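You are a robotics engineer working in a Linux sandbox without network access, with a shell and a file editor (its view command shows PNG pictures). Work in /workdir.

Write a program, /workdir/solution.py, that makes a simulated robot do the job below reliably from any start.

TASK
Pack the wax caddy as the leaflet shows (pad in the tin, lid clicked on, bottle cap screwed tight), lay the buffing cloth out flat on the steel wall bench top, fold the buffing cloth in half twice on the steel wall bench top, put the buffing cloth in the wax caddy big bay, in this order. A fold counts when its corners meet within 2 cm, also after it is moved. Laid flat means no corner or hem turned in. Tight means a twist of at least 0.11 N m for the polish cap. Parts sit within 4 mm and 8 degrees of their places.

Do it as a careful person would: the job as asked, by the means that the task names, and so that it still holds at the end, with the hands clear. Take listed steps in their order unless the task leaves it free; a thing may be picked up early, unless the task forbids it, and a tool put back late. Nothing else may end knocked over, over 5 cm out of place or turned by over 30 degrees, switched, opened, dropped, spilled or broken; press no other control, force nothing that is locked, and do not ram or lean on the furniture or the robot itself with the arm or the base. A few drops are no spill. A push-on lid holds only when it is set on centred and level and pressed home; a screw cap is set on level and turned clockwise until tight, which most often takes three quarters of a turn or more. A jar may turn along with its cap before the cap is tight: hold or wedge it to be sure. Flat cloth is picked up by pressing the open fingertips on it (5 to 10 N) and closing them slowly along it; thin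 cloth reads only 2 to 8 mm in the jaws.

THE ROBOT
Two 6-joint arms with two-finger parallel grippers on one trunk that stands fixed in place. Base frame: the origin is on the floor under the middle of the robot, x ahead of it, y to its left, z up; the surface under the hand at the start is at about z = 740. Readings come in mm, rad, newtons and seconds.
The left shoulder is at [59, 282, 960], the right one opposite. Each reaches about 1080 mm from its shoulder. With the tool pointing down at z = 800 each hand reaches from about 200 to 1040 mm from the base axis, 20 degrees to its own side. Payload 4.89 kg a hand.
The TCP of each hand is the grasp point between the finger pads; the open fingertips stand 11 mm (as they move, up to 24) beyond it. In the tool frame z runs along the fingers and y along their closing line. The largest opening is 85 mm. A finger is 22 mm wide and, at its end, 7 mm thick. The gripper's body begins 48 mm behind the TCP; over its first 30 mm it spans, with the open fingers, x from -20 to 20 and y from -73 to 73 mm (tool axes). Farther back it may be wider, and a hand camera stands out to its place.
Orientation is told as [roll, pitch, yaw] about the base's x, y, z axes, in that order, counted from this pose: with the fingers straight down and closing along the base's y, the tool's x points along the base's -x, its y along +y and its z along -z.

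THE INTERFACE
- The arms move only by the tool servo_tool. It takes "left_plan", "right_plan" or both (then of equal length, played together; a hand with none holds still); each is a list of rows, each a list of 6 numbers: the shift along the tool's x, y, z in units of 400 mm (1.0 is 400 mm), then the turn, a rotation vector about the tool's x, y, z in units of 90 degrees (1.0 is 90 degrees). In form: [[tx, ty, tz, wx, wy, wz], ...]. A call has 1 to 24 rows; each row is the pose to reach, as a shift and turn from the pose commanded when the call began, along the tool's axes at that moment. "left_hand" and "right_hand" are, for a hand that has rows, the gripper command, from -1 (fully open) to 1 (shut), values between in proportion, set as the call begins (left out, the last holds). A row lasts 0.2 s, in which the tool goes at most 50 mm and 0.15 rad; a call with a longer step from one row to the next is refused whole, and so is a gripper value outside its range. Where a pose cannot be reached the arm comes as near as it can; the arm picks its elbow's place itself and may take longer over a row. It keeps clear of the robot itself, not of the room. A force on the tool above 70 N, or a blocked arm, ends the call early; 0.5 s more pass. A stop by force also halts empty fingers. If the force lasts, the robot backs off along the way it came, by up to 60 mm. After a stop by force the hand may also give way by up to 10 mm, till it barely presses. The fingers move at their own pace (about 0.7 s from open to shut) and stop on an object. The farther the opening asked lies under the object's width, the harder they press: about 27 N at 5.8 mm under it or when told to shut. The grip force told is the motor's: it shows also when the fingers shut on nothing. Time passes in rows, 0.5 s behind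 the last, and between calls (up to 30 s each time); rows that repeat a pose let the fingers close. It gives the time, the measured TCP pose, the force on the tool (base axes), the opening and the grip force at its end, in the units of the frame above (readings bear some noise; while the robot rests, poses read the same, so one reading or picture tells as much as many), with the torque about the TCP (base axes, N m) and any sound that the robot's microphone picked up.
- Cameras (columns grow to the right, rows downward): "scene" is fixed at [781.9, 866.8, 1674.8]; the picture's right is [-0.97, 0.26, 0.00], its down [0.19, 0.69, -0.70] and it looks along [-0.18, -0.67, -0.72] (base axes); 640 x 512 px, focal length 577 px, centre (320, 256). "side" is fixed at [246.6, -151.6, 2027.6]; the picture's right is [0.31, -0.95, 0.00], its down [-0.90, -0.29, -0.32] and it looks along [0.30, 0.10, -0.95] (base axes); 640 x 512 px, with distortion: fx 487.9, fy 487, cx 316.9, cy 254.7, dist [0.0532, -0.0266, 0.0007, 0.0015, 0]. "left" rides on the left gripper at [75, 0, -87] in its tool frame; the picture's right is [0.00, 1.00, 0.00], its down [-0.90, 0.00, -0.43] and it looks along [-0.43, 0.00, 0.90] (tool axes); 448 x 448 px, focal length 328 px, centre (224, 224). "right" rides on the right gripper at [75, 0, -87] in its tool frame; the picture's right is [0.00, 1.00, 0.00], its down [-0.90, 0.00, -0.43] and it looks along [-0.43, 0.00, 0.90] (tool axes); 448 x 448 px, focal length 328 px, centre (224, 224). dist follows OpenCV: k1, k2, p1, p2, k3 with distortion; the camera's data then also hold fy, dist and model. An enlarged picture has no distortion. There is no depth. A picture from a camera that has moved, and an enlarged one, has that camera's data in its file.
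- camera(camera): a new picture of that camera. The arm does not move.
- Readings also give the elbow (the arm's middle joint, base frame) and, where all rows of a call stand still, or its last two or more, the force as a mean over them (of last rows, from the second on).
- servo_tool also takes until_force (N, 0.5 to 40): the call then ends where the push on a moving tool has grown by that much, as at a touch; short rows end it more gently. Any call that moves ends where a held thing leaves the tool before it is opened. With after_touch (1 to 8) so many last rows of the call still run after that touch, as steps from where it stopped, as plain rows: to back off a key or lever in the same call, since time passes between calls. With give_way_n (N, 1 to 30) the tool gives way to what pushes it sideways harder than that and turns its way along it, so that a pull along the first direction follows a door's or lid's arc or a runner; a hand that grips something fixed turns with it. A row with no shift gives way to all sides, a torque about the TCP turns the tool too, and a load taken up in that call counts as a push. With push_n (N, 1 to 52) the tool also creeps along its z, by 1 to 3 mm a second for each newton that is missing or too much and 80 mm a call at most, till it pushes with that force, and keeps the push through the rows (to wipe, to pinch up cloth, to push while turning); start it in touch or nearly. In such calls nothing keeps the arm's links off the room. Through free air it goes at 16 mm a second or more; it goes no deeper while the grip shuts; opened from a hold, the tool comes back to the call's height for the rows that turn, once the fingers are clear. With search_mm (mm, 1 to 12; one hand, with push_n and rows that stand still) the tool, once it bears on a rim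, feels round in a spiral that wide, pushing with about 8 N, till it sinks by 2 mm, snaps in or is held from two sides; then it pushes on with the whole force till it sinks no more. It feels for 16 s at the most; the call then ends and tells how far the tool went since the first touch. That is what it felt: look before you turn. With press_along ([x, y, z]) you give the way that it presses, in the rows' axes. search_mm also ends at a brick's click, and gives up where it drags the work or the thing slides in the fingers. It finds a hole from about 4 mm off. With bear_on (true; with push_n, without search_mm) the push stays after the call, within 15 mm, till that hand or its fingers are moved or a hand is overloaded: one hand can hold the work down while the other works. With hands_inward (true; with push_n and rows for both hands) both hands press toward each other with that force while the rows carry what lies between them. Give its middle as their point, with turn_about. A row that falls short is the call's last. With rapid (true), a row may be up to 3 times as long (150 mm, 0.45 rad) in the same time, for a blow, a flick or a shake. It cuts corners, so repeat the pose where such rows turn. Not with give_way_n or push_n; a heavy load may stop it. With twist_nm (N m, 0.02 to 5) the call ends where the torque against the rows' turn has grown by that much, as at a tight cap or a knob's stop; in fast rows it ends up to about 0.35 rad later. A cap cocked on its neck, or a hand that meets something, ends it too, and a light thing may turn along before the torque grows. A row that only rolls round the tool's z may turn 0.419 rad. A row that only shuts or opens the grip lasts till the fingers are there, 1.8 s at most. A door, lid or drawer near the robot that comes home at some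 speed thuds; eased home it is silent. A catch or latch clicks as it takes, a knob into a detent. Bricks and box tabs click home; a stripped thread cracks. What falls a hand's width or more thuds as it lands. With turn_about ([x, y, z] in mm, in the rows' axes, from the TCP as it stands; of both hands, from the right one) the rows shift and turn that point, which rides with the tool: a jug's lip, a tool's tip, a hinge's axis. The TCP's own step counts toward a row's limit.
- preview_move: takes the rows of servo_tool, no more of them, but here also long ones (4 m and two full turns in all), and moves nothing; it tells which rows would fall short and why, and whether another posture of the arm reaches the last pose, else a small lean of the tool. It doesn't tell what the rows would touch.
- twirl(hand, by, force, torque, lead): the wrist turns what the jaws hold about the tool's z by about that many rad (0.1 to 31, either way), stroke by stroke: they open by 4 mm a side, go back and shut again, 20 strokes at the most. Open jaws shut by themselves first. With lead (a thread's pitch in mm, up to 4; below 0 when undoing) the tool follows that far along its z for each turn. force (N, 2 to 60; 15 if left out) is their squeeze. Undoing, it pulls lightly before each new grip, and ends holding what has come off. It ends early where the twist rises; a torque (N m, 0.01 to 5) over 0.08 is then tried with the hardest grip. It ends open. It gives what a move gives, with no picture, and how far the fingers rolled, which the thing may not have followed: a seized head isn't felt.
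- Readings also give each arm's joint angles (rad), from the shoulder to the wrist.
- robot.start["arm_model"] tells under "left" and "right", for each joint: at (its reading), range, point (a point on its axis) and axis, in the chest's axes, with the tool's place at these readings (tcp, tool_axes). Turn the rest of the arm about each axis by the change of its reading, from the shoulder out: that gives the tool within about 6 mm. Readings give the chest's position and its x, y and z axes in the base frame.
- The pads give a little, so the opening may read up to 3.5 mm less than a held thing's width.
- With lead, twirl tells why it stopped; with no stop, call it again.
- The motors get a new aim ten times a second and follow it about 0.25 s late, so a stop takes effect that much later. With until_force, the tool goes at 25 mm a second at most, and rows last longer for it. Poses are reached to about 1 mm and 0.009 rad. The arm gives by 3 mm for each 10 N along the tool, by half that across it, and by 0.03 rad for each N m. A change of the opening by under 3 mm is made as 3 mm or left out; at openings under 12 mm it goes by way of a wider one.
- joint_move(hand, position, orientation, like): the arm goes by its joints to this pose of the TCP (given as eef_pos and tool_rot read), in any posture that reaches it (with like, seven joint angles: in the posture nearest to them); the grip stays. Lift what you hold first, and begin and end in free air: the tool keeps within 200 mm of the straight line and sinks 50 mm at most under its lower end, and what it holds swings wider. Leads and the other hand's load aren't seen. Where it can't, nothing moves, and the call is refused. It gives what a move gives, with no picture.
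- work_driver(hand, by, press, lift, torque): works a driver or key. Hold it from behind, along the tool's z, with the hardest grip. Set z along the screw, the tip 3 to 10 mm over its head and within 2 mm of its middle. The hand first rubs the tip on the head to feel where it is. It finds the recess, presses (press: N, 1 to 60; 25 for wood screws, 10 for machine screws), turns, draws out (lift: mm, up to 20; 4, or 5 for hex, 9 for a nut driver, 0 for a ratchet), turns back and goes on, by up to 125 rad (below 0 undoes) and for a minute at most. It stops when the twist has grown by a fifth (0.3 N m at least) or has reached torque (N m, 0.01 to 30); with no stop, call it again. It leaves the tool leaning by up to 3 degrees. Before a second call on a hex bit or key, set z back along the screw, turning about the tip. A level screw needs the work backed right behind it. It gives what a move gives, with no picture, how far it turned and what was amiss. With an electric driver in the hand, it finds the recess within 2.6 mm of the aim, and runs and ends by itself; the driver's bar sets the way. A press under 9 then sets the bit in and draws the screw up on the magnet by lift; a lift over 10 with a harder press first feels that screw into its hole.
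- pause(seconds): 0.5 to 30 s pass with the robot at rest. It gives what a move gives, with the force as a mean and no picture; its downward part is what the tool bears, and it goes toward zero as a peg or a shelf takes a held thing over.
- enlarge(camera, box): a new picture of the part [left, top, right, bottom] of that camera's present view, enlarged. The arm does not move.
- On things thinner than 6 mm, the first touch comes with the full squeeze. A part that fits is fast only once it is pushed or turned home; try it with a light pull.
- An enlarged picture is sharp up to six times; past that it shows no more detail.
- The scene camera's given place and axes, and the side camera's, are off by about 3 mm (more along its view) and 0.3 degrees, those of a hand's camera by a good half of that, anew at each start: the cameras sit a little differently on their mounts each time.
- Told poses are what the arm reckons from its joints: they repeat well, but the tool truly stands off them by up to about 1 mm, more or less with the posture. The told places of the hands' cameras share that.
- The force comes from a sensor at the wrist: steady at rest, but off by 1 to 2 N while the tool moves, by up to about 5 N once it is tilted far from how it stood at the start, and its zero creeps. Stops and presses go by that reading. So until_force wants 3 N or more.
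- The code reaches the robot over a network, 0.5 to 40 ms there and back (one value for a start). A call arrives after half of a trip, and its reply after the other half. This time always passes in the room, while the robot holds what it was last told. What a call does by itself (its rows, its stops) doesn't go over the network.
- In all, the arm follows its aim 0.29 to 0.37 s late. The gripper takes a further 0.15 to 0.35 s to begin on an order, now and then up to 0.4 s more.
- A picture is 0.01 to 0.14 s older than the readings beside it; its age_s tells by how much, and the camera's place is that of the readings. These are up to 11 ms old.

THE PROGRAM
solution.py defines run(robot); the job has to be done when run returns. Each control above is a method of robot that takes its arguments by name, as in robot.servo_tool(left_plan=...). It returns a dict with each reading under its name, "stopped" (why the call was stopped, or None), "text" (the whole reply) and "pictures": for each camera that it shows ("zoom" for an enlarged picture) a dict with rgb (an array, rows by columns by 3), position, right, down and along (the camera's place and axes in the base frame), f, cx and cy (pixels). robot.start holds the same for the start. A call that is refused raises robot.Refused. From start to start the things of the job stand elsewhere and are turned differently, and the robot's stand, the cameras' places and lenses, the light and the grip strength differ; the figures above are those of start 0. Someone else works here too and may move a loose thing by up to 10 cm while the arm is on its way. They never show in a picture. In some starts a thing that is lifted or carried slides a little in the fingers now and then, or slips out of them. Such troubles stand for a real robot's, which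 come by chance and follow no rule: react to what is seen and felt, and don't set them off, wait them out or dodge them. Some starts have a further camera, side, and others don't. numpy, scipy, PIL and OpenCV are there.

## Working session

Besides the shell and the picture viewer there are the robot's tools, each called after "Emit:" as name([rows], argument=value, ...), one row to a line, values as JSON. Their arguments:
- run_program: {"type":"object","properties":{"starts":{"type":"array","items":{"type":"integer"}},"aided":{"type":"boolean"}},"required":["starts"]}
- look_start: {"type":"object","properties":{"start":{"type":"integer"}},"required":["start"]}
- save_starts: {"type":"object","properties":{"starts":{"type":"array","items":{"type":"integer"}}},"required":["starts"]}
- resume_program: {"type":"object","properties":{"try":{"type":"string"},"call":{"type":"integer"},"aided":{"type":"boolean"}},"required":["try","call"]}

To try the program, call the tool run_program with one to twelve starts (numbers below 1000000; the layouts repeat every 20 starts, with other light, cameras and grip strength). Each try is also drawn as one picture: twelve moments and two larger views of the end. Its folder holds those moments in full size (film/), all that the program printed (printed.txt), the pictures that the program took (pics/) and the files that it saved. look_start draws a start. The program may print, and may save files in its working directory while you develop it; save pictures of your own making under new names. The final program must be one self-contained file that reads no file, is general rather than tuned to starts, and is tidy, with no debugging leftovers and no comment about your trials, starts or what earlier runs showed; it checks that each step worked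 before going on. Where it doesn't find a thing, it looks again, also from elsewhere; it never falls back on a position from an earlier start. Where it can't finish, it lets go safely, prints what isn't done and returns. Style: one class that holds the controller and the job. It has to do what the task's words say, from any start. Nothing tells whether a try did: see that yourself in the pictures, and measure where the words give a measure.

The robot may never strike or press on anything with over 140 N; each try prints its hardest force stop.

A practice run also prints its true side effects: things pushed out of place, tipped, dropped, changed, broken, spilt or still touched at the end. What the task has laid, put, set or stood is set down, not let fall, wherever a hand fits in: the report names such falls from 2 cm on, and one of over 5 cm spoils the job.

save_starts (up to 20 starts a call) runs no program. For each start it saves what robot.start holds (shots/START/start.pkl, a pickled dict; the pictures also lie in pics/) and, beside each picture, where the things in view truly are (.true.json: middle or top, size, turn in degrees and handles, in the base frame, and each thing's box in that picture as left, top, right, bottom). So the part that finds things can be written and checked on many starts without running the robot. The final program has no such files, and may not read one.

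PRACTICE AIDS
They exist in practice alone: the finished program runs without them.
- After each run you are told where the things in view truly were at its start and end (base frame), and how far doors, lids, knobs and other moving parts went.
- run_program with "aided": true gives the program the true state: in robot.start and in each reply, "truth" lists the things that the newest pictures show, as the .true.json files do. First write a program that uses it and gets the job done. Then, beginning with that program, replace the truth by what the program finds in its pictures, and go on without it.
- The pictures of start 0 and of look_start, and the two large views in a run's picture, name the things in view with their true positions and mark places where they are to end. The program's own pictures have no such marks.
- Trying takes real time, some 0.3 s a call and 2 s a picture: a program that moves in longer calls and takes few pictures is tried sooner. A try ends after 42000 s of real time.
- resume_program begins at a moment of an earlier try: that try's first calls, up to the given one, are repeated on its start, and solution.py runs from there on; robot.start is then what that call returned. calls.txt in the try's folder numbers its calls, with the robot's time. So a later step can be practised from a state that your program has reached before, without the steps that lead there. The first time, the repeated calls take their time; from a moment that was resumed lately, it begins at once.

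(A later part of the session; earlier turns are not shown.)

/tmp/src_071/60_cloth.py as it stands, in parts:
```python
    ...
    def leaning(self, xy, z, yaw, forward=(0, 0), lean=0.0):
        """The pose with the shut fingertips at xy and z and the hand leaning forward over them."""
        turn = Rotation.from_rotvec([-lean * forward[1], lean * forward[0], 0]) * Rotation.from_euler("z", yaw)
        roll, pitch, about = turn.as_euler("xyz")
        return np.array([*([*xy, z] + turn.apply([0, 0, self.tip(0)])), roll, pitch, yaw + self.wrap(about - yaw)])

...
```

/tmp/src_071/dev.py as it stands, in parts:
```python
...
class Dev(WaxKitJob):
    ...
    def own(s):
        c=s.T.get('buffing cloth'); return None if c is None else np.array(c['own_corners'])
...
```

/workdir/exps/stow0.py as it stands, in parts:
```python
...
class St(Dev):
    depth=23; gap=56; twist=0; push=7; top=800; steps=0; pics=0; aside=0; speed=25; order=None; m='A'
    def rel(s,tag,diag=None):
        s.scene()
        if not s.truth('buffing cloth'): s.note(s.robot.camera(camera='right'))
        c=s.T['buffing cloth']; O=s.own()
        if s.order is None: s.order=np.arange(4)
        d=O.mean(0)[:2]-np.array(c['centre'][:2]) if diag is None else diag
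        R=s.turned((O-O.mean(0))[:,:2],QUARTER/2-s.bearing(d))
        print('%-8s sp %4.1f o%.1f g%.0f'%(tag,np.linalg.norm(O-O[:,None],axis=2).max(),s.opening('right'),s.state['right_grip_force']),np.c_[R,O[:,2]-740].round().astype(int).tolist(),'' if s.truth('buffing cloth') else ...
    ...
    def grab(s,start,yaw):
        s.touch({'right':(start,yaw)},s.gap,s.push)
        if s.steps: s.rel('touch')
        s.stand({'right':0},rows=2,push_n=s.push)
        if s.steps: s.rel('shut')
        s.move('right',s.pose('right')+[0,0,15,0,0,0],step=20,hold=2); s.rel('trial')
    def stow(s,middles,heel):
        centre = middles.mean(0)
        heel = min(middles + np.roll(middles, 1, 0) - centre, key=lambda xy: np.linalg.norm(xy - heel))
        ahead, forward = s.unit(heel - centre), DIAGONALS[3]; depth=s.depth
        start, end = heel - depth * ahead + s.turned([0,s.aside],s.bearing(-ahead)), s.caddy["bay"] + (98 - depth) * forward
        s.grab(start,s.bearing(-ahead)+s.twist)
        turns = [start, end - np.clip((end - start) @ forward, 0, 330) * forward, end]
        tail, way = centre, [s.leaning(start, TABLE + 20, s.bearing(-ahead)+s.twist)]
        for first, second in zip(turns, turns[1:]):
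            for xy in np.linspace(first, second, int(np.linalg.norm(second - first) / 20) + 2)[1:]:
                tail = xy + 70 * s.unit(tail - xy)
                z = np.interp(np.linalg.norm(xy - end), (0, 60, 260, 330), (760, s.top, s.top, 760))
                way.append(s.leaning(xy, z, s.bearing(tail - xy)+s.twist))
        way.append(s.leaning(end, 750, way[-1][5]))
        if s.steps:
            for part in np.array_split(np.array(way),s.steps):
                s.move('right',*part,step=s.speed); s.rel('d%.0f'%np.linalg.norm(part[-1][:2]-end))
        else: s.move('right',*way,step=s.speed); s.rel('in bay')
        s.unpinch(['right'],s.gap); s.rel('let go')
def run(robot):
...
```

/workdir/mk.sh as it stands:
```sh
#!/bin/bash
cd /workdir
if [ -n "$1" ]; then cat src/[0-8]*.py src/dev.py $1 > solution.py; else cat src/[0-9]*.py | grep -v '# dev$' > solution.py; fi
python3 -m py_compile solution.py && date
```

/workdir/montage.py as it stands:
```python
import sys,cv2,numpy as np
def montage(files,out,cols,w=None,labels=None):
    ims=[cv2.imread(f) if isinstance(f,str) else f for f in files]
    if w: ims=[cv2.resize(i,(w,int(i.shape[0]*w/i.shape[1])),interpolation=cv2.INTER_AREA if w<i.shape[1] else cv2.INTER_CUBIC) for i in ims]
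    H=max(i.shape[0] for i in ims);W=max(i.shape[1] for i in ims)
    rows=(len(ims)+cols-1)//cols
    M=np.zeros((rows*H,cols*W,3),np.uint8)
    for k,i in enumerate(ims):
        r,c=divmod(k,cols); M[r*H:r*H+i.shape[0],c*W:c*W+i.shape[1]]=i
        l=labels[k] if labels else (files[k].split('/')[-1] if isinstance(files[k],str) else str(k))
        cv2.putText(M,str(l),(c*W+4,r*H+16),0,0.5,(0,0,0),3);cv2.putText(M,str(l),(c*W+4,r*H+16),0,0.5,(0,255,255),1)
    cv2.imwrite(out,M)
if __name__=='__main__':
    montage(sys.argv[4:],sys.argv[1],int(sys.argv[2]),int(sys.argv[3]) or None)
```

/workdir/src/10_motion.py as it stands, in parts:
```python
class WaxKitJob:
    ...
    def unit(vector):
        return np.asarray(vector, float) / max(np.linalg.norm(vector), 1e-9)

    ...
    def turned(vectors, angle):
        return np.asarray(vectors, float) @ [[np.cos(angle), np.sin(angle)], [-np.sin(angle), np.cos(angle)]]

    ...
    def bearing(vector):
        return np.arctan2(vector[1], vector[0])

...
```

Emit:
resume_program(try="071_start198", call=502, aided=true)

```text
start 198: the program ran to its end; ended at 790 s after 16 calls; force stops 0; side effects: none; picture: runs/079_start198/film.png
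truly, at the start (base frame, mm): paste wax tin middle [320.0, 237.0, 759.0], turned 85.0 degrees; polish bottle middle [487.0, 449.0, 784.0], turned -90.0 degrees; detail brush middle [359.0, 311.0, 778.0], turned 103.0 degrees; applicator pad middle [695.0, 40.0, 748.0], turned -94.0 degrees; wax tin lid middle [352.0, -2.0, 752.0], turned -88.0 degrees; polish cap middle [461.0, -25.0, 748.0], turned 28.0 degrees; buffing cloth middle [647.0, 357.0, 755.0], its own corners [[679.0, 415.0, 741.0], [747.0, 368.0, 759.0], [571.0, 273.0, 741.0], [628.0, 433.0, 748.0]], 31% lying open; steel wall bench top top [580.0, 5.0, 740.0], turned -90.0 degrees; wax caddy big bay top [591.0, -330.0, 744.0], turned -90.0 degrees; wax caddy middle [630.0, -330.0, 755.0], turned -90.0 degrees; leaflet middle [860.0, 94.0, 873.0], turned -86.0 degrees
truly, at the end (base frame, mm): paste wax tin middle [739.0, -260.0, 763.0], turned -141.0 degrees; polish bottle middle [740.0, -339.0, 788.0], turned -103.0 degrees; detail brush middle [739.0, -404.0, 782.0], turned 102.0 degrees; wax tin lid middle [739.0, -260.0, 786.0], turned -27.0 degrees; polish cap middle [740.0, -339.0, 831.0], turned 70.0 degrees; buffing cloth middle [599.0, -323.0, 749.0], its own corners [[543.0, -236.0, 749.0], [545.0, -242.0, 748.0], [549.0, -237.0, 747.0], [536.0, -252.0, 756.0]], 26% lying open; steel wall bench top top [580.0, 5.0, 740.0], turned -90.0 degrees; wax caddy big bay top [591.0, -329.0, 744.0], turned -90.0 degrees; wax caddy middle [630.0, -329.0, 755.0], turned -90.0 degrees; wing nut middle [510.0, 820.0, 750.0], turned -90.0 degrees
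VAR twist=-0.785,depth=27,aside=5,gap=58
start    sp 17.8 o85.1 g0 [[6, 1, 2], [-2, 0, 3], [4, -3, 1], [-8, 2, 13]] 
trial    sp 19.4 o6.1 g25 [[7, 1, 2], [-2, 0, 2], [4, -3, 1], [-9, 3, 13]] 
in bay   sp 22.7 o5.8 g24 [[5, 1, 9], [1, -1, 8], [6, -5, 7], [-12, 6, 16]] 
let go   sp 21.8 o64.0 g0 [[6, 1, 9], [0, -2, 8], [6, -5, 7], [-11, 5, 16]] 
[]
```

Emit:
resume_program(try="071_start198", call=502, aided=true)

```text
start 198: the program ran to its end; ended at 790 s after 15 calls; force stops 0; side effects: none; picture: runs/080_start198/film.png
truly, at the start (base frame, mm): paste wax tin middle [320.0, 237.0, 759.0], turned 85.0 degrees; polish bottle middle [487.0, 449.0, 784.0], turned -90.0 degrees; detail brush middle [359.0, 311.0, 778.0], turned 103.0 degrees; applicator pad middle [695.0, 40.0, 748.0], turned -94.0 degrees; wax tin lid middle [352.0, -2.0, 752.0], turned -88.0 degrees; polish cap middle [461.0, -25.0, 748.0], turned 28.0 degrees; buffing cloth middle [647.0, 357.0, 755.0], its own corners [[679.0, 415.0, 741.0], [747.0, 368.0, 759.0], [571.0, 273.0, 741.0], [628.0, 433.0, 748.0]], 31% lying open; steel wall bench top top [580.0, 5.0, 740.0], turned -90.0 degrees; wax caddy big bay top [591.0, -330.0, 744.0], turned -90.0 degrees; wax caddy middle [630.0, -330.0, 755.0], turned -90.0 degrees; leaflet middle [860.0, 94.0, 873.0], turned -86.0 degrees
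truly, at the end (base frame, mm): paste wax tin middle [739.0, -260.0, 763.0], turned -141.0 degrees; polish bottle middle [740.0, -339.0, 788.0], turned -103.0 degrees; detail brush middle [739.0, -404.0, 782.0], turned 102.0 degrees; wax tin lid middle [739.0, -260.0, 786.0], turned -27.0 degrees; polish cap middle [740.0, -339.0, 831.0], turned 70.0 degrees; buffing cloth middle [601.0, -326.0, 749.0], its own corners [[536.0, -245.0, 749.0], [538.0, -250.0, 748.0], [542.0, -247.0, 747.0], [532.0, -264.0, 757.0]], 26% lying open; steel wall bench top top [580.0, 5.0, 740.0], turned -90.0 degrees; wax caddy big bay top [591.0, -329.0, 744.0], turned -90.0 degrees; wax caddy middle [630.0, -329.0, 755.0], turned -90.0 degrees; wing nut middle [510.0, 820.0, 750.0], turned -90.0 degrees
VAR twist=-1.1,depth=24,aside=3,gap=48
start    sp 17.8 o85.1 g0 [[6, 1, 2], [-2, 0, 3], [4, -3, 1], [-8, 2, 13]] 
trial    sp 18.4 o8.3 g28 [[6, 1, 2], [-1, 0, 3], [4, -3, 1], [-8, 2, 13]] 
in bay   sp 22.5 o5.1 g33 [[7, 1, 9], [1, -1, 8], [5, -4, 7], [-13, 4, 17]] 
let go   sp 22.1 o53.8 g0 [[6, 1, 9], [2, -1, 8], [5, -5, 7], [-13, 4, 17]] 
[]
```

```bash
cd /workdir; python3 montage.py m1.png 4 380 $(for r in 072 073 074 075 077 078 079 080; do ls runs/${r}_start198/p0*run*.png; done)
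```

```text
(no output)
```

View /workdir/m1.png

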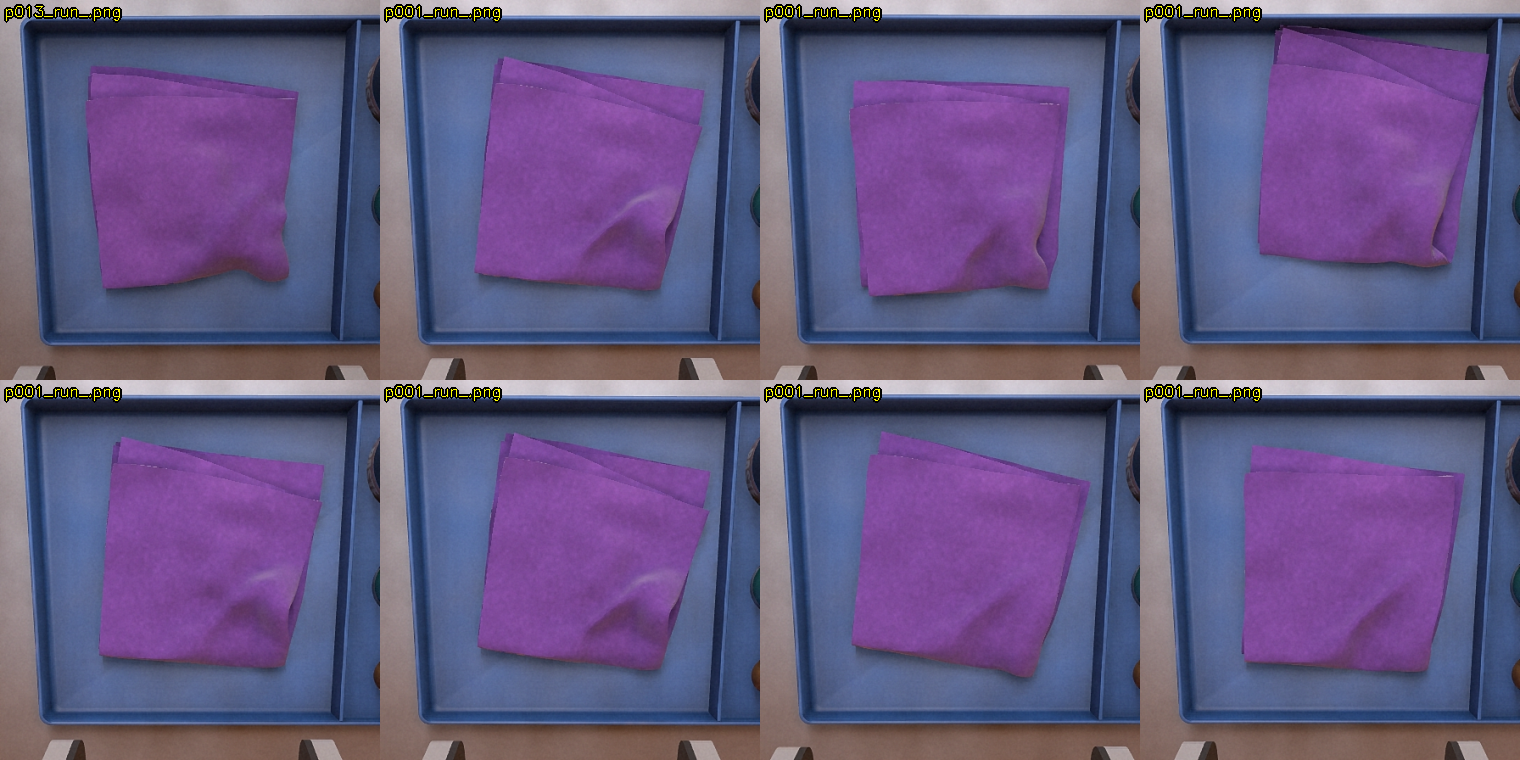

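```bash
cd /workdir; cat > variants.txt <<'E'
twist=-0.785,depth=27,aside=5,gap=58
twist=-1.1,depth=24,aside=3,gap=48
twist=-1.1,depth=28,aside=5,gap=58
twist=-0.785,depth=27,aside=5,gap=58
twist=-1.1,depth=24,aside=3,gap=48
twist=-1.1,depth=28,aside=5,gap=58
E
```

```text
(no output)
```

Emit:
resume_program(try="071_start197", call=462, aided=true)

```text
start 197: the program ran to its end; ended at 735 s after 16 calls; force stops 0; side effects: none; picture: runs/081_start197/film.png
truly, at the start (base frame, mm): paste wax tin middle [315.0, 226.0, 759.0], turned -13.0 degrees; polish bottle middle [381.0, 89.0, 784.0], turned -30.0 degrees; detail brush middle [553.0, -55.0, 778.0], turned 151.0 degrees; applicator pad middle [484.0, 33.0, 748.0], turned 39.0 degrees; wax tin lid middle [482.0, 159.0, 752.0], turned 117.0 degrees; polish cap middle [477.0, 271.0, 748.0], turned -117.0 degrees; buffing cloth middle [750.0, 304.0, 754.0], its own corners [[784.0, 355.0, 741.0], [851.0, 304.0, 755.0], [657.0, 223.0, 741.0], [699.0, 378.0, 741.0]], 31% lying open; steel wall bench top top [580.0, -45.0, 740.0], turned -90.0 degrees; wax caddy big bay top [591.0, -380.0, 744.0], turned -90.0 degrees; wax caddy middle [630.0, -380.0, 755.0], turned -90.0 degrees; leaflet middle [859.0, 15.0, 873.0], turned -95.0 degrees
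truly, at the end (base frame, mm): paste wax tin middle [741.0, -314.0, 763.0], turned 140.0 degrees; polish bottle middle [743.0, -390.0, 788.0], turned -52.0 degrees; detail brush middle [742.0, -457.0, 782.0], turned 149.0 degrees; applicator pad middle [741.0, -316.0, 786.0], turned -153.0 degrees; wax tin lid middle [741.0, -314.0, 786.0], turned -107.0 degrees; polish cap middle [743.0, -390.0, 831.0], turned -84.0 degrees; buffing cloth middle [589.0, -373.0, 749.0], its own corners [[518.0, -299.0, 746.0], [528.0, -310.0, 754.0], [526.0, -295.0, 758.0], [519.0, -300.0, 750.0]], 26% lying open; steel wall bench top top [580.0, -45.0, 740.0], turned -90.0 degrees; wax caddy big bay top [593.0, -380.0, 744.0], turned -90.0 degrees; wax caddy middle [632.0, -380.0, 755.0], turned -90.0 degrees
VAR twist=-0.785,depth=27,aside=5,gap=58
start    sp 12.9 o85.2 g0 [[4, -1, 1], [-5, 2, 10], [4, -2, 11], [-4, 1, 2]] 
trial    sp 14.4 o5.5 g31 [[4, 0, 1], [-7, 0, 10], [5, -1, 11], [-3, 1, 2]] 
in bay   sp 16.9 o5.2 g30 [[2, 5, 6], [-9, -6, 14], [7, -3, 17], [0, 4, 11]] 
let go   sp 16.9 o63.6 g0 [[2, 5, 6], [-9, -6, 14], [6, -3, 18], [1, 4, 10]] 
[]
```

Emit:
resume_program(try="071_start197", call=462, aided=true)

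```text
start 197: the program ran to its end; ended at 734 s after 15 calls; force stops 0; side effects: none; picture: runs/082_start197/film.png
truly, at the start (base frame, mm): paste wax tin middle [315.0, 226.0, 759.0], turned -13.0 degrees; polish bottle middle [381.0, 89.0, 784.0], turned -30.0 degrees; detail brush middle [553.0, -55.0, 778.0], turned 151.0 degrees; applicator pad middle [484.0, 33.0, 748.0], turned 39.0 degrees; wax tin lid middle [482.0, 159.0, 752.0], turned 117.0 degrees; polish cap middle [477.0, 271.0, 748.0], turned -117.0 degrees; buffing cloth middle [750.0, 304.0, 754.0], its own corners [[784.0, 355.0, 741.0], [851.0, 304.0, 755.0], [657.0, 223.0, 741.0], [699.0, 378.0, 741.0]], 31% lying open; steel wall bench top top [580.0, -45.0, 740.0], turned -90.0 degrees; wax caddy big bay top [591.0, -380.0, 744.0], turned -90.0 degrees; wax caddy middle [630.0, -380.0, 755.0], turned -90.0 degrees; leaflet middle [859.0, 15.0, 873.0], turned -95.0 degrees
truly, at the end (base frame, mm): paste wax tin middle [741.0, -314.0, 763.0], turned 140.0 degrees; polish bottle middle [743.0, -390.0, 788.0], turned -52.0 degrees; detail brush middle [742.0, -457.0, 782.0], turned 149.0 degrees; wax tin lid middle [741.0, -314.0, 786.0], turned -107.0 degrees; polish cap middle [743.0, -390.0, 831.0], turned -84.0 degrees; buffing cloth middle [604.0, -379.0, 749.0], its own corners [[536.0, -301.0, 746.0], [541.0, -312.0, 754.0], [546.0, -302.0, 756.0], [537.0, -305.0, 750.0]], 25% lying open; wax caddy big bay top [593.0, -380.0, 744.0], turned -90.0 degrees; wax caddy middle [632.0, -380.0, 755.0], turned -90.0 degrees; wing nut middle [510.0, 770.0, 750.0], turned -90.0 degrees; tall head nut middle [510.0, 830.0, 754.0], turned -90.0 degrees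; air cleaner lid middle [590.0, 800.0, 746.0], turned -90.0 degrees
VAR twist=-1.1,depth=24,aside=3,gap=48
start    sp 12.9 o85.2 g0 [[4, -1, 1], [-5, 2, 10], [4, -2, 11], [-4, 1, 2]] 
trial    sp 13.5 o6.5 g24 [[4, -1, 1], [-6, 1, 10], [4, -2, 11], [-3, 1, 2]] 
in bay   sp 15.4 o4.3 g42 [[4, 4, 6], [-7, -2, 15], [3, -6, 16], [0, 3, 10]] 
let go   sp 14.5 o54.0 g0 [[4, 4, 6], [-7, -2, 14], [3, -6, 16], [0, 3, 10]] 
[]
```

Emit:
resume_program(try="071_start197", call=462, aided=true)

```text
start 197: the program ran to its end; ended at 735 s after 15 calls; force stops 0; side effects: none; picture: runs/083_start197/film.png
truly, at the start (base frame, mm): paste wax tin middle [315.0, 226.0, 759.0], turned -13.0 degrees; polish bottle middle [381.0, 89.0, 784.0], turned -30.0 degrees; detail brush middle [553.0, -55.0, 778.0], turned 151.0 degrees; applicator pad middle [484.0, 33.0, 748.0], turned 39.0 degrees; wax tin lid middle [482.0, 159.0, 752.0], turned 117.0 degrees; polish cap middle [477.0, 271.0, 748.0], turned -117.0 degrees; buffing cloth middle [750.0, 304.0, 754.0], its own corners [[784.0, 355.0, 741.0], [851.0, 304.0, 755.0], [657.0, 223.0, 741.0], [699.0, 378.0, 741.0]], 31% lying open; steel wall bench top top [580.0, -45.0, 740.0], turned -90.0 degrees; wax caddy big bay top [591.0, -380.0, 744.0], turned -90.0 degrees; wax caddy middle [630.0, -380.0, 755.0], turned -90.0 degrees; leaflet middle [859.0, 15.0, 873.0], turned -95.0 degrees
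truly, at the end (base frame, mm): paste wax tin middle [741.0, -314.0, 763.0], turned 140.0 degrees; polish bottle middle [743.0, -390.0, 788.0], turned -52.0 degrees; detail brush middle [742.0, -457.0, 782.0], turned 149.0 degrees; wax tin lid middle [741.0, -314.0, 786.0], turned -107.0 degrees; polish cap middle [743.0, -390.0, 831.0], turned -84.0 degrees; buffing cloth middle [601.0, -383.0, 749.0], its own corners [[530.0, -311.0, 745.0], [532.0, -321.0, 754.0], [537.0, -309.0, 756.0], [532.0, -313.0, 748.0]], 25% lying open; wax caddy big bay top [593.0, -380.0, 744.0], turned -90.0 degrees; wax caddy middle [632.0, -380.0, 755.0], turned -90.0 degrees; wing nut middle [510.0, 770.0, 750.0], turned -90.0 degrees; tall head nut middle [510.0, 830.0, 754.0], turned -90.0 degrees; air cleaner lid middle [590.0, 800.0, 746.0], turned -90.0 degrees
VAR twist=-1.1,depth=28,aside=5,gap=58
start    sp 12.9 o85.2 g0 [[4, -1, 1], [-5, 2, 10], [4, -2, 11], [-4, 1, 2]] 
trial    sp 15.1 o6.0 g31 [[5, -1, 1], [-7, 2, 10], [4, -2, 11], [-2, 1, 2]] 
in bay   sp 13.6 o5.5 g30 [[3, 2, 5], [-7, 1, 14], [4, -5, 16], [1, 1, 8]] 
let go   sp 13.6 o64.3 g0 [[2, 3, 5], [-8, 1, 14], [5, -4, 16], [0, 1, 8]] 
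[]
```

Emit:
resume_program(try="070_start176", call=348, aided=true)

```text
start 176: the program ran to its end; ended at 570 s after 16 calls; force stops 0; side effects: none; picture: runs/084_start176/film.png
truly, at the start (base frame, mm): paste wax tin middle [390.0, 90.0, 759.0], turned -141.0 degrees; polish bottle middle [397.0, 353.0, 784.0], turned -170.0 degrees; detail brush middle [406.0, 175.0, 778.0], turned -149.0 degrees; applicator pad middle [581.0, 107.0, 748.0], turned -98.0 degrees; wax tin lid middle [497.0, 33.0, 752.0], turned 34.0 degrees; polish cap middle [483.0, 145.0, 748.0], turned -101.0 degrees; buffing cloth middle [722.0, 420.0, 756.0], its own corners [[801.0, 490.0, 741.0], [815.0, 385.0, 758.0], [606.0, 362.0, 741.0], [727.0, 507.0, 741.0]], 31% lying open; steel wall bench top top [580.0, 5.0, 740.0], turned -90.0 degrees; wax caddy big bay top [591.0, -330.0, 744.0], turned -90.0 degrees; wax caddy middle [630.0, -330.0, 755.0], turned -90.0 degrees; leaflet middle [805.0, 26.0, 873.0], turned -92.0 degrees
truly, at the end (base frame, mm): paste wax tin middle [740.0, -257.0, 763.0], turned 15.0 degrees; polish bottle middle [743.0, -337.0, 788.0], turned 158.0 degrees; detail brush middle [742.0, -402.0, 782.0], turned -148.0 degrees; applicator pad middle [740.0, -256.0, 786.0], turned 38.0 degrees; wax tin lid middle [740.0, -257.0, 786.0], turned 169.0 degrees; polish cap middle [743.0, -337.0, 831.0], turned -89.0 degrees; buffing cloth middle [603.0, -312.0, 749.0], its own corners [[545.0, -227.0, 747.0], [546.0, -228.0, 745.0], [548.0, -239.0, 750.0], [551.0, -224.0, 749.0]], 26% lying open; steel wall bench top top [580.0, 5.0, 740.0], turned -90.0 degrees; wax caddy big bay top [592.0, -327.0, 744.0], turned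 -90.0 degrees; wax caddy middle [631.0, -327.0, 755.0], turned -90.0 degrees; wing nut middle [510.0, 820.0, 750.0], turned -90.0 degrees
VAR twist=-0.785,depth=27,aside=5,gap=58
start    sp  9.9 o84.7 g0 [[0, -1, 3], [1, -3, 1], [-5, 3, 6], [4, 1, 4]] 
trial    sp 10.7 o4.2 g26 [[0, -1, 2], [1, -3, 1], [-5, 4, 6], [4, 0, 4]] 
in bay   sp 15.3 o3.4 g26 [[2, 3, 7], [1, 2, 5], [-9, -2, 10], [6, -3, 9]] 
let go   sp 15.3 o64.2 g0 [[2, 3, 7], [1, 2, 5], [-9, -2, 10], [6, -2, 9]] 
[]
```

Emit:
resume_program(try="070_start176", call=348, aided=true)

```text
start 176: the program ran to its end; ended at 571 s after 15 calls; force stops 0; side effects: none; picture: runs/085_start176/film.png
truly, at the start (base frame, mm): paste wax tin middle [390.0, 90.0, 759.0], turned -141.0 degrees; polish bottle middle [397.0, 353.0, 784.0], turned -170.0 degrees; detail brush middle [406.0, 175.0, 778.0], turned -149.0 degrees; applicator pad middle [581.0, 107.0, 748.0], turned -98.0 degrees; wax tin lid middle [497.0, 33.0, 752.0], turned 34.0 degrees; polish cap middle [483.0, 145.0, 748.0], turned -101.0 degrees; buffing cloth middle [722.0, 420.0, 756.0], its own corners [[801.0, 490.0, 741.0], [815.0, 385.0, 758.0], [606.0, 362.0, 741.0], [727.0, 507.0, 741.0]], 31% lying open; steel wall bench top top [580.0, 5.0, 740.0], turned -90.0 degrees; wax caddy big bay top [591.0, -330.0, 744.0], turned -90.0 degrees; wax caddy middle [630.0, -330.0, 755.0], turned -90.0 degrees; leaflet middle [805.0, 26.0, 873.0], turned -92.0 degrees
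truly, at the end (base frame, mm): paste wax tin middle [740.0, -257.0, 763.0], turned 15.0 degrees; polish bottle middle [743.0, -337.0, 788.0], turned 158.0 degrees; detail brush middle [742.0, -402.0, 782.0], turned -148.0 degrees; wax tin lid middle [740.0, -257.0, 786.0], turned 169.0 degrees; polish cap middle [743.0, -337.0, 831.0], turned -89.0 degrees; buffing cloth middle [596.0, -312.0, 748.0], its own corners [[538.0, -229.0, 747.0], [537.0, -230.0, 745.0], [537.0, -242.0, 750.0], [542.0, -227.0, 749.0]], 26% lying open; steel wall bench top top [580.0, 5.0, 740.0], turned -90.0 degrees; wax caddy big bay top [592.0, -327.0, 744.0], turned -90.0 degrees; wax caddy middle [631.0, -327.0, 755.0], turned -90.0 degrees; wing nut middle [510.0, 820.0, 750.0], turned -90.0 degrees
VAR twist=-1.1,depth=24,aside=3,gap=48
start    sp  9.9 o84.7 g0 [[0, -1, 3], [1, -3, 1], [-5, 3, 6], [4, 1, 4]] 
trial    sp 12.5 o3.4 g5 [[0, -1, 3], [2, -3, 1], [-7, 3, 6], [5, 1, 4]] 
in bay   sp 16.5 o3.4 g5 [[3, 1, 7], [2, 2, 5], [-11, 0, 10], [5, -3, 9]] 
let go   sp 15.8 o54.3 g0 [[3, 1, 7], [2, 2, 5], [-10, 0, 10], [5, -3, 9]] 
[]
```

Emit:
resume_program(try="070_start176", call=348, aided=true)

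```text
start 176: the program ran to its end; ended at 572 s after 15 calls; force stops 0; side effects: none; picture: runs/086_start176/film.png
truly, at the start (base frame, mm): paste wax tin middle [390.0, 90.0, 759.0], turned -141.0 degrees; polish bottle middle [397.0, 353.0, 784.0], turned -170.0 degrees; detail brush middle [406.0, 175.0, 778.0], turned -149.0 degrees; applicator pad middle [581.0, 107.0, 748.0], turned -98.0 degrees; wax tin lid middle [497.0, 33.0, 752.0], turned 34.0 degrees; polish cap middle [483.0, 145.0, 748.0], turned -101.0 degrees; buffing cloth middle [722.0, 420.0, 756.0], its own corners [[801.0, 490.0, 741.0], [815.0, 385.0, 758.0], [606.0, 362.0, 741.0], [727.0, 507.0, 741.0]], 31% lying open; steel wall bench top top [580.0, 5.0, 740.0], turned -90.0 degrees; wax caddy big bay top [591.0, -330.0, 744.0], turned -90.0 degrees; wax caddy middle [630.0, -330.0, 755.0], turned -90.0 degrees; leaflet middle [805.0, 26.0, 873.0], turned -92.0 degrees
truly, at the end (base frame, mm): paste wax tin middle [740.0, -257.0, 763.0], turned 15.0 degrees; polish bottle middle [743.0, -337.0, 788.0], turned 158.0 degrees; detail brush middle [742.0, -402.0, 782.0], turned -148.0 degrees; wax tin lid middle [740.0, -257.0, 786.0], turned 169.0 degrees; polish cap middle [743.0, -337.0, 831.0], turned -89.0 degrees; buffing cloth middle [608.0, -311.0, 748.0], its own corners [[551.0, -223.0, 748.0], [548.0, -224.0, 745.0], [554.0, -244.0, 750.0], [558.0, -222.0, 750.0]], 27% lying open; steel wall bench top top [580.0, 5.0, 740.0], turned -90.0 degrees; wax caddy big bay top [592.0, -327.0, 744.0], turned -90.0 degrees; wax caddy middle [631.0, -327.0, 755.0], turned -90.0 degrees; wing nut middle [510.0, 820.0, 750.0], turned -90.0 degrees
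VAR twist=-1.1,depth=28,aside=5,gap=58
start    sp  9.9 o84.7 g0 [[0, -1, 3], [1, -3, 1], [-5, 3, 6], [4, 1, 4]] 
trial    sp 13.2 o6.1 g6 [[0, 0, 2], [1, -2, 1], [-7, 1, 6], [6, 2, 4]] 
in bay   sp 24.1 o4.9 g25 [[5, 3, 8], [3, 6, 5], [-16, -6, 11], [8, -3, 9]] 
let go   sp 22.4 o64.2 g0 [[5, 3, 8], [3, 5, 5], [-15, -4, 10], [7, -4, 10]] 
[]
```

```bash
cd /workdir; python3 - <<'E'
p='exps/stow0.py'; s=open(p).read()
s=s.replace("(0, 60, 260, 330), (760, s.top, s.top, 760))","*(s.prof or ((0, 60, 260, 330), (760, s.top, s.top, 760))))").replace("order=None;","order=None; prof=None; lean=0;")
s=s.replace("way.append(s.leaning(xy, z, s.bearing(tail - xy)+s.twist))","way.append(s.leaning(xy, z, s.bearing(tail - xy)+s.twist, s.unit(xy-tail), s.lean*np.interp(np.linalg.norm(xy-end),(0,50,130,260,380),(0,0,1,1,0))))")
open(p,'w').write(s)
E
./mk.sh exps/stow0.py; cat > variants.txt <<'E'
twist=-0.785,depth=27,aside=5,gap=58,steps=10
twist=-0.785,depth=27,aside=5,gap=58,prof=((0,260,330),(800,800,760))
twist=-0.785,depth=27,aside=5,gap=58,prof=((0,120,170,230,300),(750,750,782,782,755))
E
```

```text
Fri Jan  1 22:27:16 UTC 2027
```

Emit:
resume_program(try="070_start176", call=348, aided=true)

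```text
start 176: the program ran to its end; ended at 578 s after 35 calls; force stops 0; side effects: none; picture: runs/087_start176/film.png
truly, at the start (base frame, mm): paste wax tin middle [390.0, 90.0, 759.0], turned -141.0 degrees; polish bottle middle [397.0, 353.0, 784.0], turned -170.0 degrees; detail brush middle [406.0, 175.0, 778.0], turned -149.0 degrees; applicator pad middle [581.0, 107.0, 748.0], turned -98.0 degrees; wax tin lid middle [497.0, 33.0, 752.0], turned 34.0 degrees; polish cap middle [483.0, 145.0, 748.0], turned -101.0 degrees; buffing cloth middle [722.0, 420.0, 756.0], its own corners [[801.0, 490.0, 741.0], [815.0, 385.0, 758.0], [606.0, 362.0, 741.0], [727.0, 507.0, 741.0]], 31% lying open; steel wall bench top top [580.0, 5.0, 740.0], turned -90.0 degrees; wax caddy big bay top [591.0, -330.0, 744.0], turned -90.0 degrees; wax caddy middle [630.0, -330.0, 755.0], turned -90.0 degrees; leaflet middle [805.0, 26.0, 873.0], turned -92.0 degrees
truly, at the end (base frame, mm): paste wax tin middle [740.0, -257.0, 763.0], turned 15.0 degrees; polish bottle middle [743.0, -337.0, 788.0], turned 158.0 degrees; detail brush middle [742.0, -402.0, 782.0], turned -148.0 degrees; wax tin lid middle [740.0, -257.0, 786.0], turned 169.0 degrees; polish cap middle [743.0, -337.0, 831.0], turned -89.0 degrees; buffing cloth middle [609.0, -312.0, 750.0], its own corners [[558.0, -224.0, 747.0], [558.0, -226.0, 745.0], [564.0, -230.0, 751.0], [565.0, -220.0, 750.0]], 25% lying open; steel wall bench top top [580.0, 5.0, 740.0], turned -90.0 degrees; wax caddy big bay top [592.0, -327.0, 744.0], turned -90.0 degrees; wax caddy middle [631.0, -327.0, 755.0], turned -90.0 degrees; wing nut middle [510.0, 820.0, 750.0], turned -90.0 degrees
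VAR twist=-0.785,depth=27,aside=5,gap=58,steps=10
start    sp  9.9 o84.7 g0 [[0, -1, 3], [1, -3, 1], [-5, 3, 6], [4, 1, 4]] 
touch    sp  9.9 o58.9 g1 [[0, -1, 3], [1, -3, 1], [-5, 3, 6], [4, 1, 4]] 
shut     sp 11.0 o6.8 g7 [[-1, -1, 2], [1, -3, 1], [-5, 3, 6], [5, 1, 4]] 
trial    sp 11.0 o3.4 g26 [[-1, 0, 2], [1, -3, 1], [-5, 3, 6], [5, 1, 4]] 
d413     sp 10.6 o3.4 g26 [[-1, 0, 2], [0, -3, 1], [-5, 3, 6], [5, 0, 4]] 
d369     sp 11.2 o3.4 g26 [[-1, 0, 2], [1, -3, 1], [-5, 3, 6], [5, 0, 4]] 
d330     sp 10.2 o3.4 g26 [[-1, 0, 2], [1, -3, 1], [-5, 2, 6], [5, 0, 4]] 
d272     sp 10.4 o3.4 g26 [[-1, 0, 2], [0, -2, 1], [-5, 1, 6], [5, 1, 3]] 
d214     sp  9.7 o3.4 g26 [[-1, 1, 2], [1, -2, 1], [-5, 1, 6], [5, 0, 3]] 
d155     sp  9.2 o3.4 g26 [[-1, 2, 2], [0, 0, 1], [-4, -1, 6], [5, -1, 4]] 
d97      sp 11.0 o3.4 g26 [[-1, 4, 2], [-1, 2, 1], [-4, -3, 6], [6, -2, 2]] 
d58      sp 16.3 o3.4 g26 [[-2, 5, 47], [-1, 5, 42], [0, -5, 50], [3, -6, 53]] 
d19      sp 14.2 o3.4 g26 [[0, 4, 29], [0, 4, 23], [-2, -4, 29], [3, -4, 34]] 
d0       sp 10.1 o3.4 g26 [[0, 4, 7], [-1, 3, 5], [-4, -4, 10], [6, -3, 9]] 
let go   sp 10.5 o64.2 g0 [[0, 3, 7], [-2, 3, 5], [-4, -4, 11], [6, -2, 10]] 
[]
```

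Emit:
resume_program(try="070_start176", call=348, aided=true)

```text
start 176: the program ran to its end; ended at 570 s after 16 calls; force stops 0; side effects: none; picture: runs/088_start176/film.png
truly, at the start (base frame, mm): paste wax tin middle [390.0, 90.0, 759.0], turned -141.0 degrees; polish bottle middle [397.0, 353.0, 784.0], turned -170.0 degrees; detail brush middle [406.0, 175.0, 778.0], turned -149.0 degrees; applicator pad middle [581.0, 107.0, 748.0], turned -98.0 degrees; wax tin lid middle [497.0, 33.0, 752.0], turned 34.0 degrees; polish cap middle [483.0, 145.0, 748.0], turned -101.0 degrees; buffing cloth middle [722.0, 420.0, 756.0], its own corners [[801.0, 490.0, 741.0], [815.0, 385.0, 758.0], [606.0, 362.0, 741.0], [727.0, 507.0, 741.0]], 31% lying open; steel wall bench top top [580.0, 5.0, 740.0], turned -90.0 degrees; wax caddy big bay top [591.0, -330.0, 744.0], turned -90.0 degrees; wax caddy middle [630.0, -330.0, 755.0], turned -90.0 degrees; leaflet middle [805.0, 26.0, 873.0], turned -92.0 degrees
truly, at the end (base frame, mm): paste wax tin middle [740.0, -257.0, 763.0], turned 15.0 degrees; polish bottle middle [743.0, -337.0, 788.0], turned 158.0 degrees; detail brush middle [742.0, -402.0, 782.0], turned -148.0 degrees; wax tin lid middle [740.0, -257.0, 786.0], turned 169.0 degrees; polish cap middle [743.0, -337.0, 831.0], turned -89.0 degrees; buffing cloth middle [611.0, -317.0, 751.0], its own corners [[570.0, -226.0, 747.0], [570.0, -227.0, 745.0], [573.0, -231.0, 750.0], [578.0, -223.0, 750.0]], 25% lying open; steel wall bench top top [580.0, 5.0, 740.0], turned -90.0 degrees; wax caddy big bay top [592.0, -327.0, 744.0], turned -90.0 degrees; wax caddy middle [631.0, -327.0, 755.0], turned -90.0 degrees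; wing nut middle [510.0, 820.0, 750.0], turned -90.0 degrees
VAR twist=-0.785,depth=27,aside=5,gap=58,prof=((0,260,330),(800,800,760))
start    sp  9.9 o84.7 g0 [[0, -1, 3], [1, -3, 1], [-5, 3, 6], [4, 1, 4]] 
trial    sp  9.7 o3.4 g26 [[0, -1, 2], [1, -3, 1], [-5, 3, 6], [4, 1, 4]] 
in bay   sp 10.8 o3.4 g25 [[0, 3, 7], [-2, 2, 5], [-4, -1, 10], [6, -4, 9]] 
let go   sp 10.2 o64.2 g0 [[0, 3, 7], [-1, 2, 5], [-4, -2, 10], [5, -3, 10]] 
[]
```

```bash
cd /workdir; python3 - <<'E'
p='exps/stow0.py'; s=open(p).read()
s=s.replace("order=None;","order=None; bend=0; endat=None;")
s=s.replace("        s.grab(start,","        if s.endat: end=s.caddy['bay']+s.endat\n        forward=s.turned(forward,s.bend)\n        s.grab(start,")
s=s.replace("s.rel('let go')","s.rel('let go'); c=s.T['buffing cloth']; print('mid',(np.array(c['centre'][:2])-s.caddy['bay']).round(),'corner',(s.own().mean(0)[:2]-s.caddy['bay']).round())")
open(p,'w').write(s)
E
./mk.sh exps/stow0.py; V="twist=-0.785,depth=27,aside=5,gap=58,prof=((0,260,330),(800,800,760)),bend=.14,endat=(48,-62)"; printf "$V\n$V\n$V\n" > variants.txt
```

```text
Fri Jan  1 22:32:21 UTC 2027
```

Emit:
resume_program(try="070_start176", call=348, aided=true)

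```text
start 176: the program ran to its end; ended at 574 s after 16 calls; force stops 0; side effects: none; picture: runs/089_start176/film.png
truly, at the start (base frame, mm): paste wax tin middle [390.0, 90.0, 759.0], turned -141.0 degrees; polish bottle middle [397.0, 353.0, 784.0], turned -170.0 degrees; detail brush middle [406.0, 175.0, 778.0], turned -149.0 degrees; applicator pad middle [581.0, 107.0, 748.0], turned -98.0 degrees; wax tin lid middle [497.0, 33.0, 752.0], turned 34.0 degrees; polish cap middle [483.0, 145.0, 748.0], turned -101.0 degrees; buffing cloth middle [722.0, 420.0, 756.0], its own corners [[801.0, 490.0, 741.0], [815.0, 385.0, 758.0], [606.0, 362.0, 741.0], [727.0, 507.0, 741.0]], 31% lying open; steel wall bench top top [580.0, 5.0, 740.0], turned -90.0 degrees; wax caddy big bay top [591.0, -330.0, 744.0], turned -90.0 degrees; wax caddy middle [630.0, -330.0, 755.0], turned -90.0 degrees; leaflet middle [805.0, 26.0, 873.0], turned -92.0 degrees
truly, at the end (base frame, mm): paste wax tin middle [740.0, -257.0, 763.0], turned 15.0 degrees; polish bottle middle [743.0, -337.0, 788.0], turned 158.0 degrees; detail brush middle [742.0, -402.0, 782.0], turned -148.0 degrees; wax tin lid middle [740.0, -257.0, 786.0], turned 169.0 degrees; polish cap middle [743.0, -337.0, 831.0], turned -89.0 degrees; buffing cloth middle [593.0, -335.0, 750.0], its own corners [[534.0, -257.0, 746.0], [531.0, -260.0, 745.0], [537.0, -259.0, 750.0], [541.0, -251.0, 748.0]], 24% lying open; steel wall bench top top [580.0, 5.0, 740.0], turned -90.0 degrees; wax caddy big bay top [592.0, -327.0, 744.0], turned -90.0 degrees; wax caddy middle [631.0, -327.0, 755.0], turned -90.0 degrees; wing nut middle [510.0, 820.0, 750.0], turned -90.0 degrees
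VAR twist=-0.785,depth=27,aside=5,gap=58,prof=((0,260,330),(800,800,760)),bend=.14,endat=(48,-62)
start    sp  9.9 o84.7 g0 [[0, -1, 3], [1, -3, 1], [-5, 3, 6], [4, 1, 4]] 
trial    sp 10.7 o4.6 g26 [[-1, -1, 2], [1, -3, 1], [-5, 4, 6], [5, 0, 4]] 
in bay   sp 12.9 o4.2 g26 [[0, 1, 6], [-3, 4, 5], [-3, -2, 10], [6, -4, 7]] 
let go   sp 13.8 o63.5 g0 [[-1, 2, 6], [-4, 4, 5], [-2, -2, 10], [6, -4, 8]] 
mid [ 1. -8.] corner [-56.  70.]
[]
```

Emit:
resume_program(try="071_start197", call=462, aided=true)

```text
start 197: the program ran to its end; ended at 739 s after 16 calls; force stops 0; side effects: none; picture: runs/090_start197/film.png
truly, at the start (base frame, mm): paste wax tin middle [315.0, 226.0, 759.0], turned -13.0 degrees; polish bottle middle [381.0, 89.0, 784.0], turned -30.0 degrees; detail brush middle [553.0, -55.0, 778.0], turned 151.0 degrees; applicator pad middle [484.0, 33.0, 748.0], turned 39.0 degrees; wax tin lid middle [482.0, 159.0, 752.0], turned 117.0 degrees; polish cap middle [477.0, 271.0, 748.0], turned -117.0 degrees; buffing cloth middle [750.0, 304.0, 754.0], its own corners [[784.0, 355.0, 741.0], [851.0, 304.0, 755.0], [657.0, 223.0, 741.0], [699.0, 378.0, 741.0]], 31% lying open; steel wall bench top top [580.0, -45.0, 740.0], turned -90.0 degrees; wax caddy big bay top [591.0, -380.0, 744.0], turned -90.0 degrees; wax caddy middle [630.0, -380.0, 755.0], turned -90.0 degrees; leaflet middle [859.0, 15.0, 873.0], turned -95.0 degrees
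truly, at the end (base frame, mm): paste wax tin middle [741.0, -314.0, 763.0], turned 140.0 degrees; polish bottle middle [743.0, -390.0, 788.0], turned -52.0 degrees; detail brush middle [742.0, -457.0, 782.0], turned 149.0 degrees; wax tin lid middle [741.0, -314.0, 786.0], turned -107.0 degrees; polish cap middle [743.0, -390.0, 831.0], turned -84.0 degrees; buffing cloth middle [596.0, -392.0, 749.0], its own corners [[523.0, -322.0, 745.0], [534.0, -330.0, 754.0], [530.0, -317.0, 758.0], [524.0, -324.0, 749.0]], 26% lying open; wax caddy big bay top [593.0, -380.0, 744.0], turned -90.0 degrees; wax caddy middle [632.0, -380.0, 755.0], turned -90.0 degrees; wing nut middle [510.0, 770.0, 750.0], turned -90.0 degrees; tall head nut middle [510.0, 830.0, 754.0], turned -90.0 degrees; air cleaner lid middle [590.0, 800.0, 746.0], turned -90.0 degrees
VAR twist=-0.785,depth=27,aside=5,gap=58,prof=((0,260,330),(800,800,760)),bend=.14,endat=(48,-62)
start    sp 12.9 o85.2 g0 [[4, -1, 1], [-5, 2, 10], [4, -2, 11], [-4, 1, 2]] 
trial    sp 15.3 o6.0 g20 [[5, 1, 1], [-8, -1, 10], [5, -1, 11], [-2, 1, 2]] 
in bay   sp 16.3 o4.8 g42 [[1, 4, 5], [-7, -6, 14], [7, -2, 17], [-2, 4, 9]] 
let go   sp 16.3 o64.3 g0 [[1, 5, 5], [-7, -6, 14], [6, -2, 18], [-1, 4, 9]] 
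mid [  3. -12.] corner [-65.  57.]
[]
```

Emit:
resume_program(try="071_start198", call=502, aided=true)

```text
start 198: the program ran to its end; ended at 791 s after 16 calls; force stops 0; side effects: none; picture: runs/091_start198/film.png
truly, at the start (base frame, mm): paste wax tin middle [320.0, 237.0, 759.0], turned 85.0 degrees; polish bottle middle [487.0, 449.0, 784.0], turned -90.0 degrees; detail brush middle [359.0, 311.0, 778.0], turned 103.0 degrees; applicator pad middle [695.0, 40.0, 748.0], turned -94.0 degrees; wax tin lid middle [352.0, -2.0, 752.0], turned -88.0 degrees; polish cap middle [461.0, -25.0, 748.0], turned 28.0 degrees; buffing cloth middle [647.0, 357.0, 755.0], its own corners [[679.0, 415.0, 741.0], [747.0, 368.0, 759.0], [571.0, 273.0, 741.0], [628.0, 433.0, 748.0]], 31% lying open; steel wall bench top top [580.0, 5.0, 740.0], turned -90.0 degrees; wax caddy big bay top [591.0, -330.0, 744.0], turned -90.0 degrees; wax caddy middle [630.0, -330.0, 755.0], turned -90.0 degrees; leaflet middle [860.0, 94.0, 873.0], turned -86.0 degrees
truly, at the end (base frame, mm): paste wax tin middle [739.0, -260.0, 763.0], turned -141.0 degrees; polish bottle middle [740.0, -339.0, 788.0], turned -103.0 degrees; detail brush middle [739.0, -404.0, 782.0], turned 102.0 degrees; wax tin lid middle [739.0, -260.0, 786.0], turned -27.0 degrees; polish cap middle [740.0, -339.0, 831.0], turned 70.0 degrees; buffing cloth middle [597.0, -344.0, 750.0], its own corners [[537.0, -262.0, 747.0], [537.0, -268.0, 747.0], [539.0, -264.0, 745.0], [533.0, -278.0, 760.0]], 25% lying open; steel wall bench top top [580.0, 5.0, 740.0], turned -90.0 degrees; wax caddy big bay top [591.0, -329.0, 744.0], turned -90.0 degrees; wax caddy middle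 [630.0, -329.0, 755.0], turned -90.0 degrees; wing nut middle [510.0, 820.0, 750.0], turned -90.0 degrees
VAR twist=-0.785,depth=27,aside=5,gap=58,prof=((0,260,330),(800,800,760)),bend=.14,endat=(48,-62)
start    sp 17.8 o85.1 g0 [[6, 1, 2], [-2, 0, 3], [4, -3, 1], [-8, 2, 13]] 
trial    sp 19.4 o6.1 g25 [[7, 1, 2], [-2, 0, 2], [4, -3, 1], [-9, 3, 13]] 
in bay   sp 21.5 o5.8 g24 [[6, 0, 6], [0, 0, 6], [4, -2, 5], [-10, 3, 20]] 
let go   sp 21.4 o64.0 g0 [[6, 0, 7], [0, 0, 7], [4, -2, 5], [-10, 2, 20]] 
mid [  6. -15.] corner [-54.  61.]
[]
```

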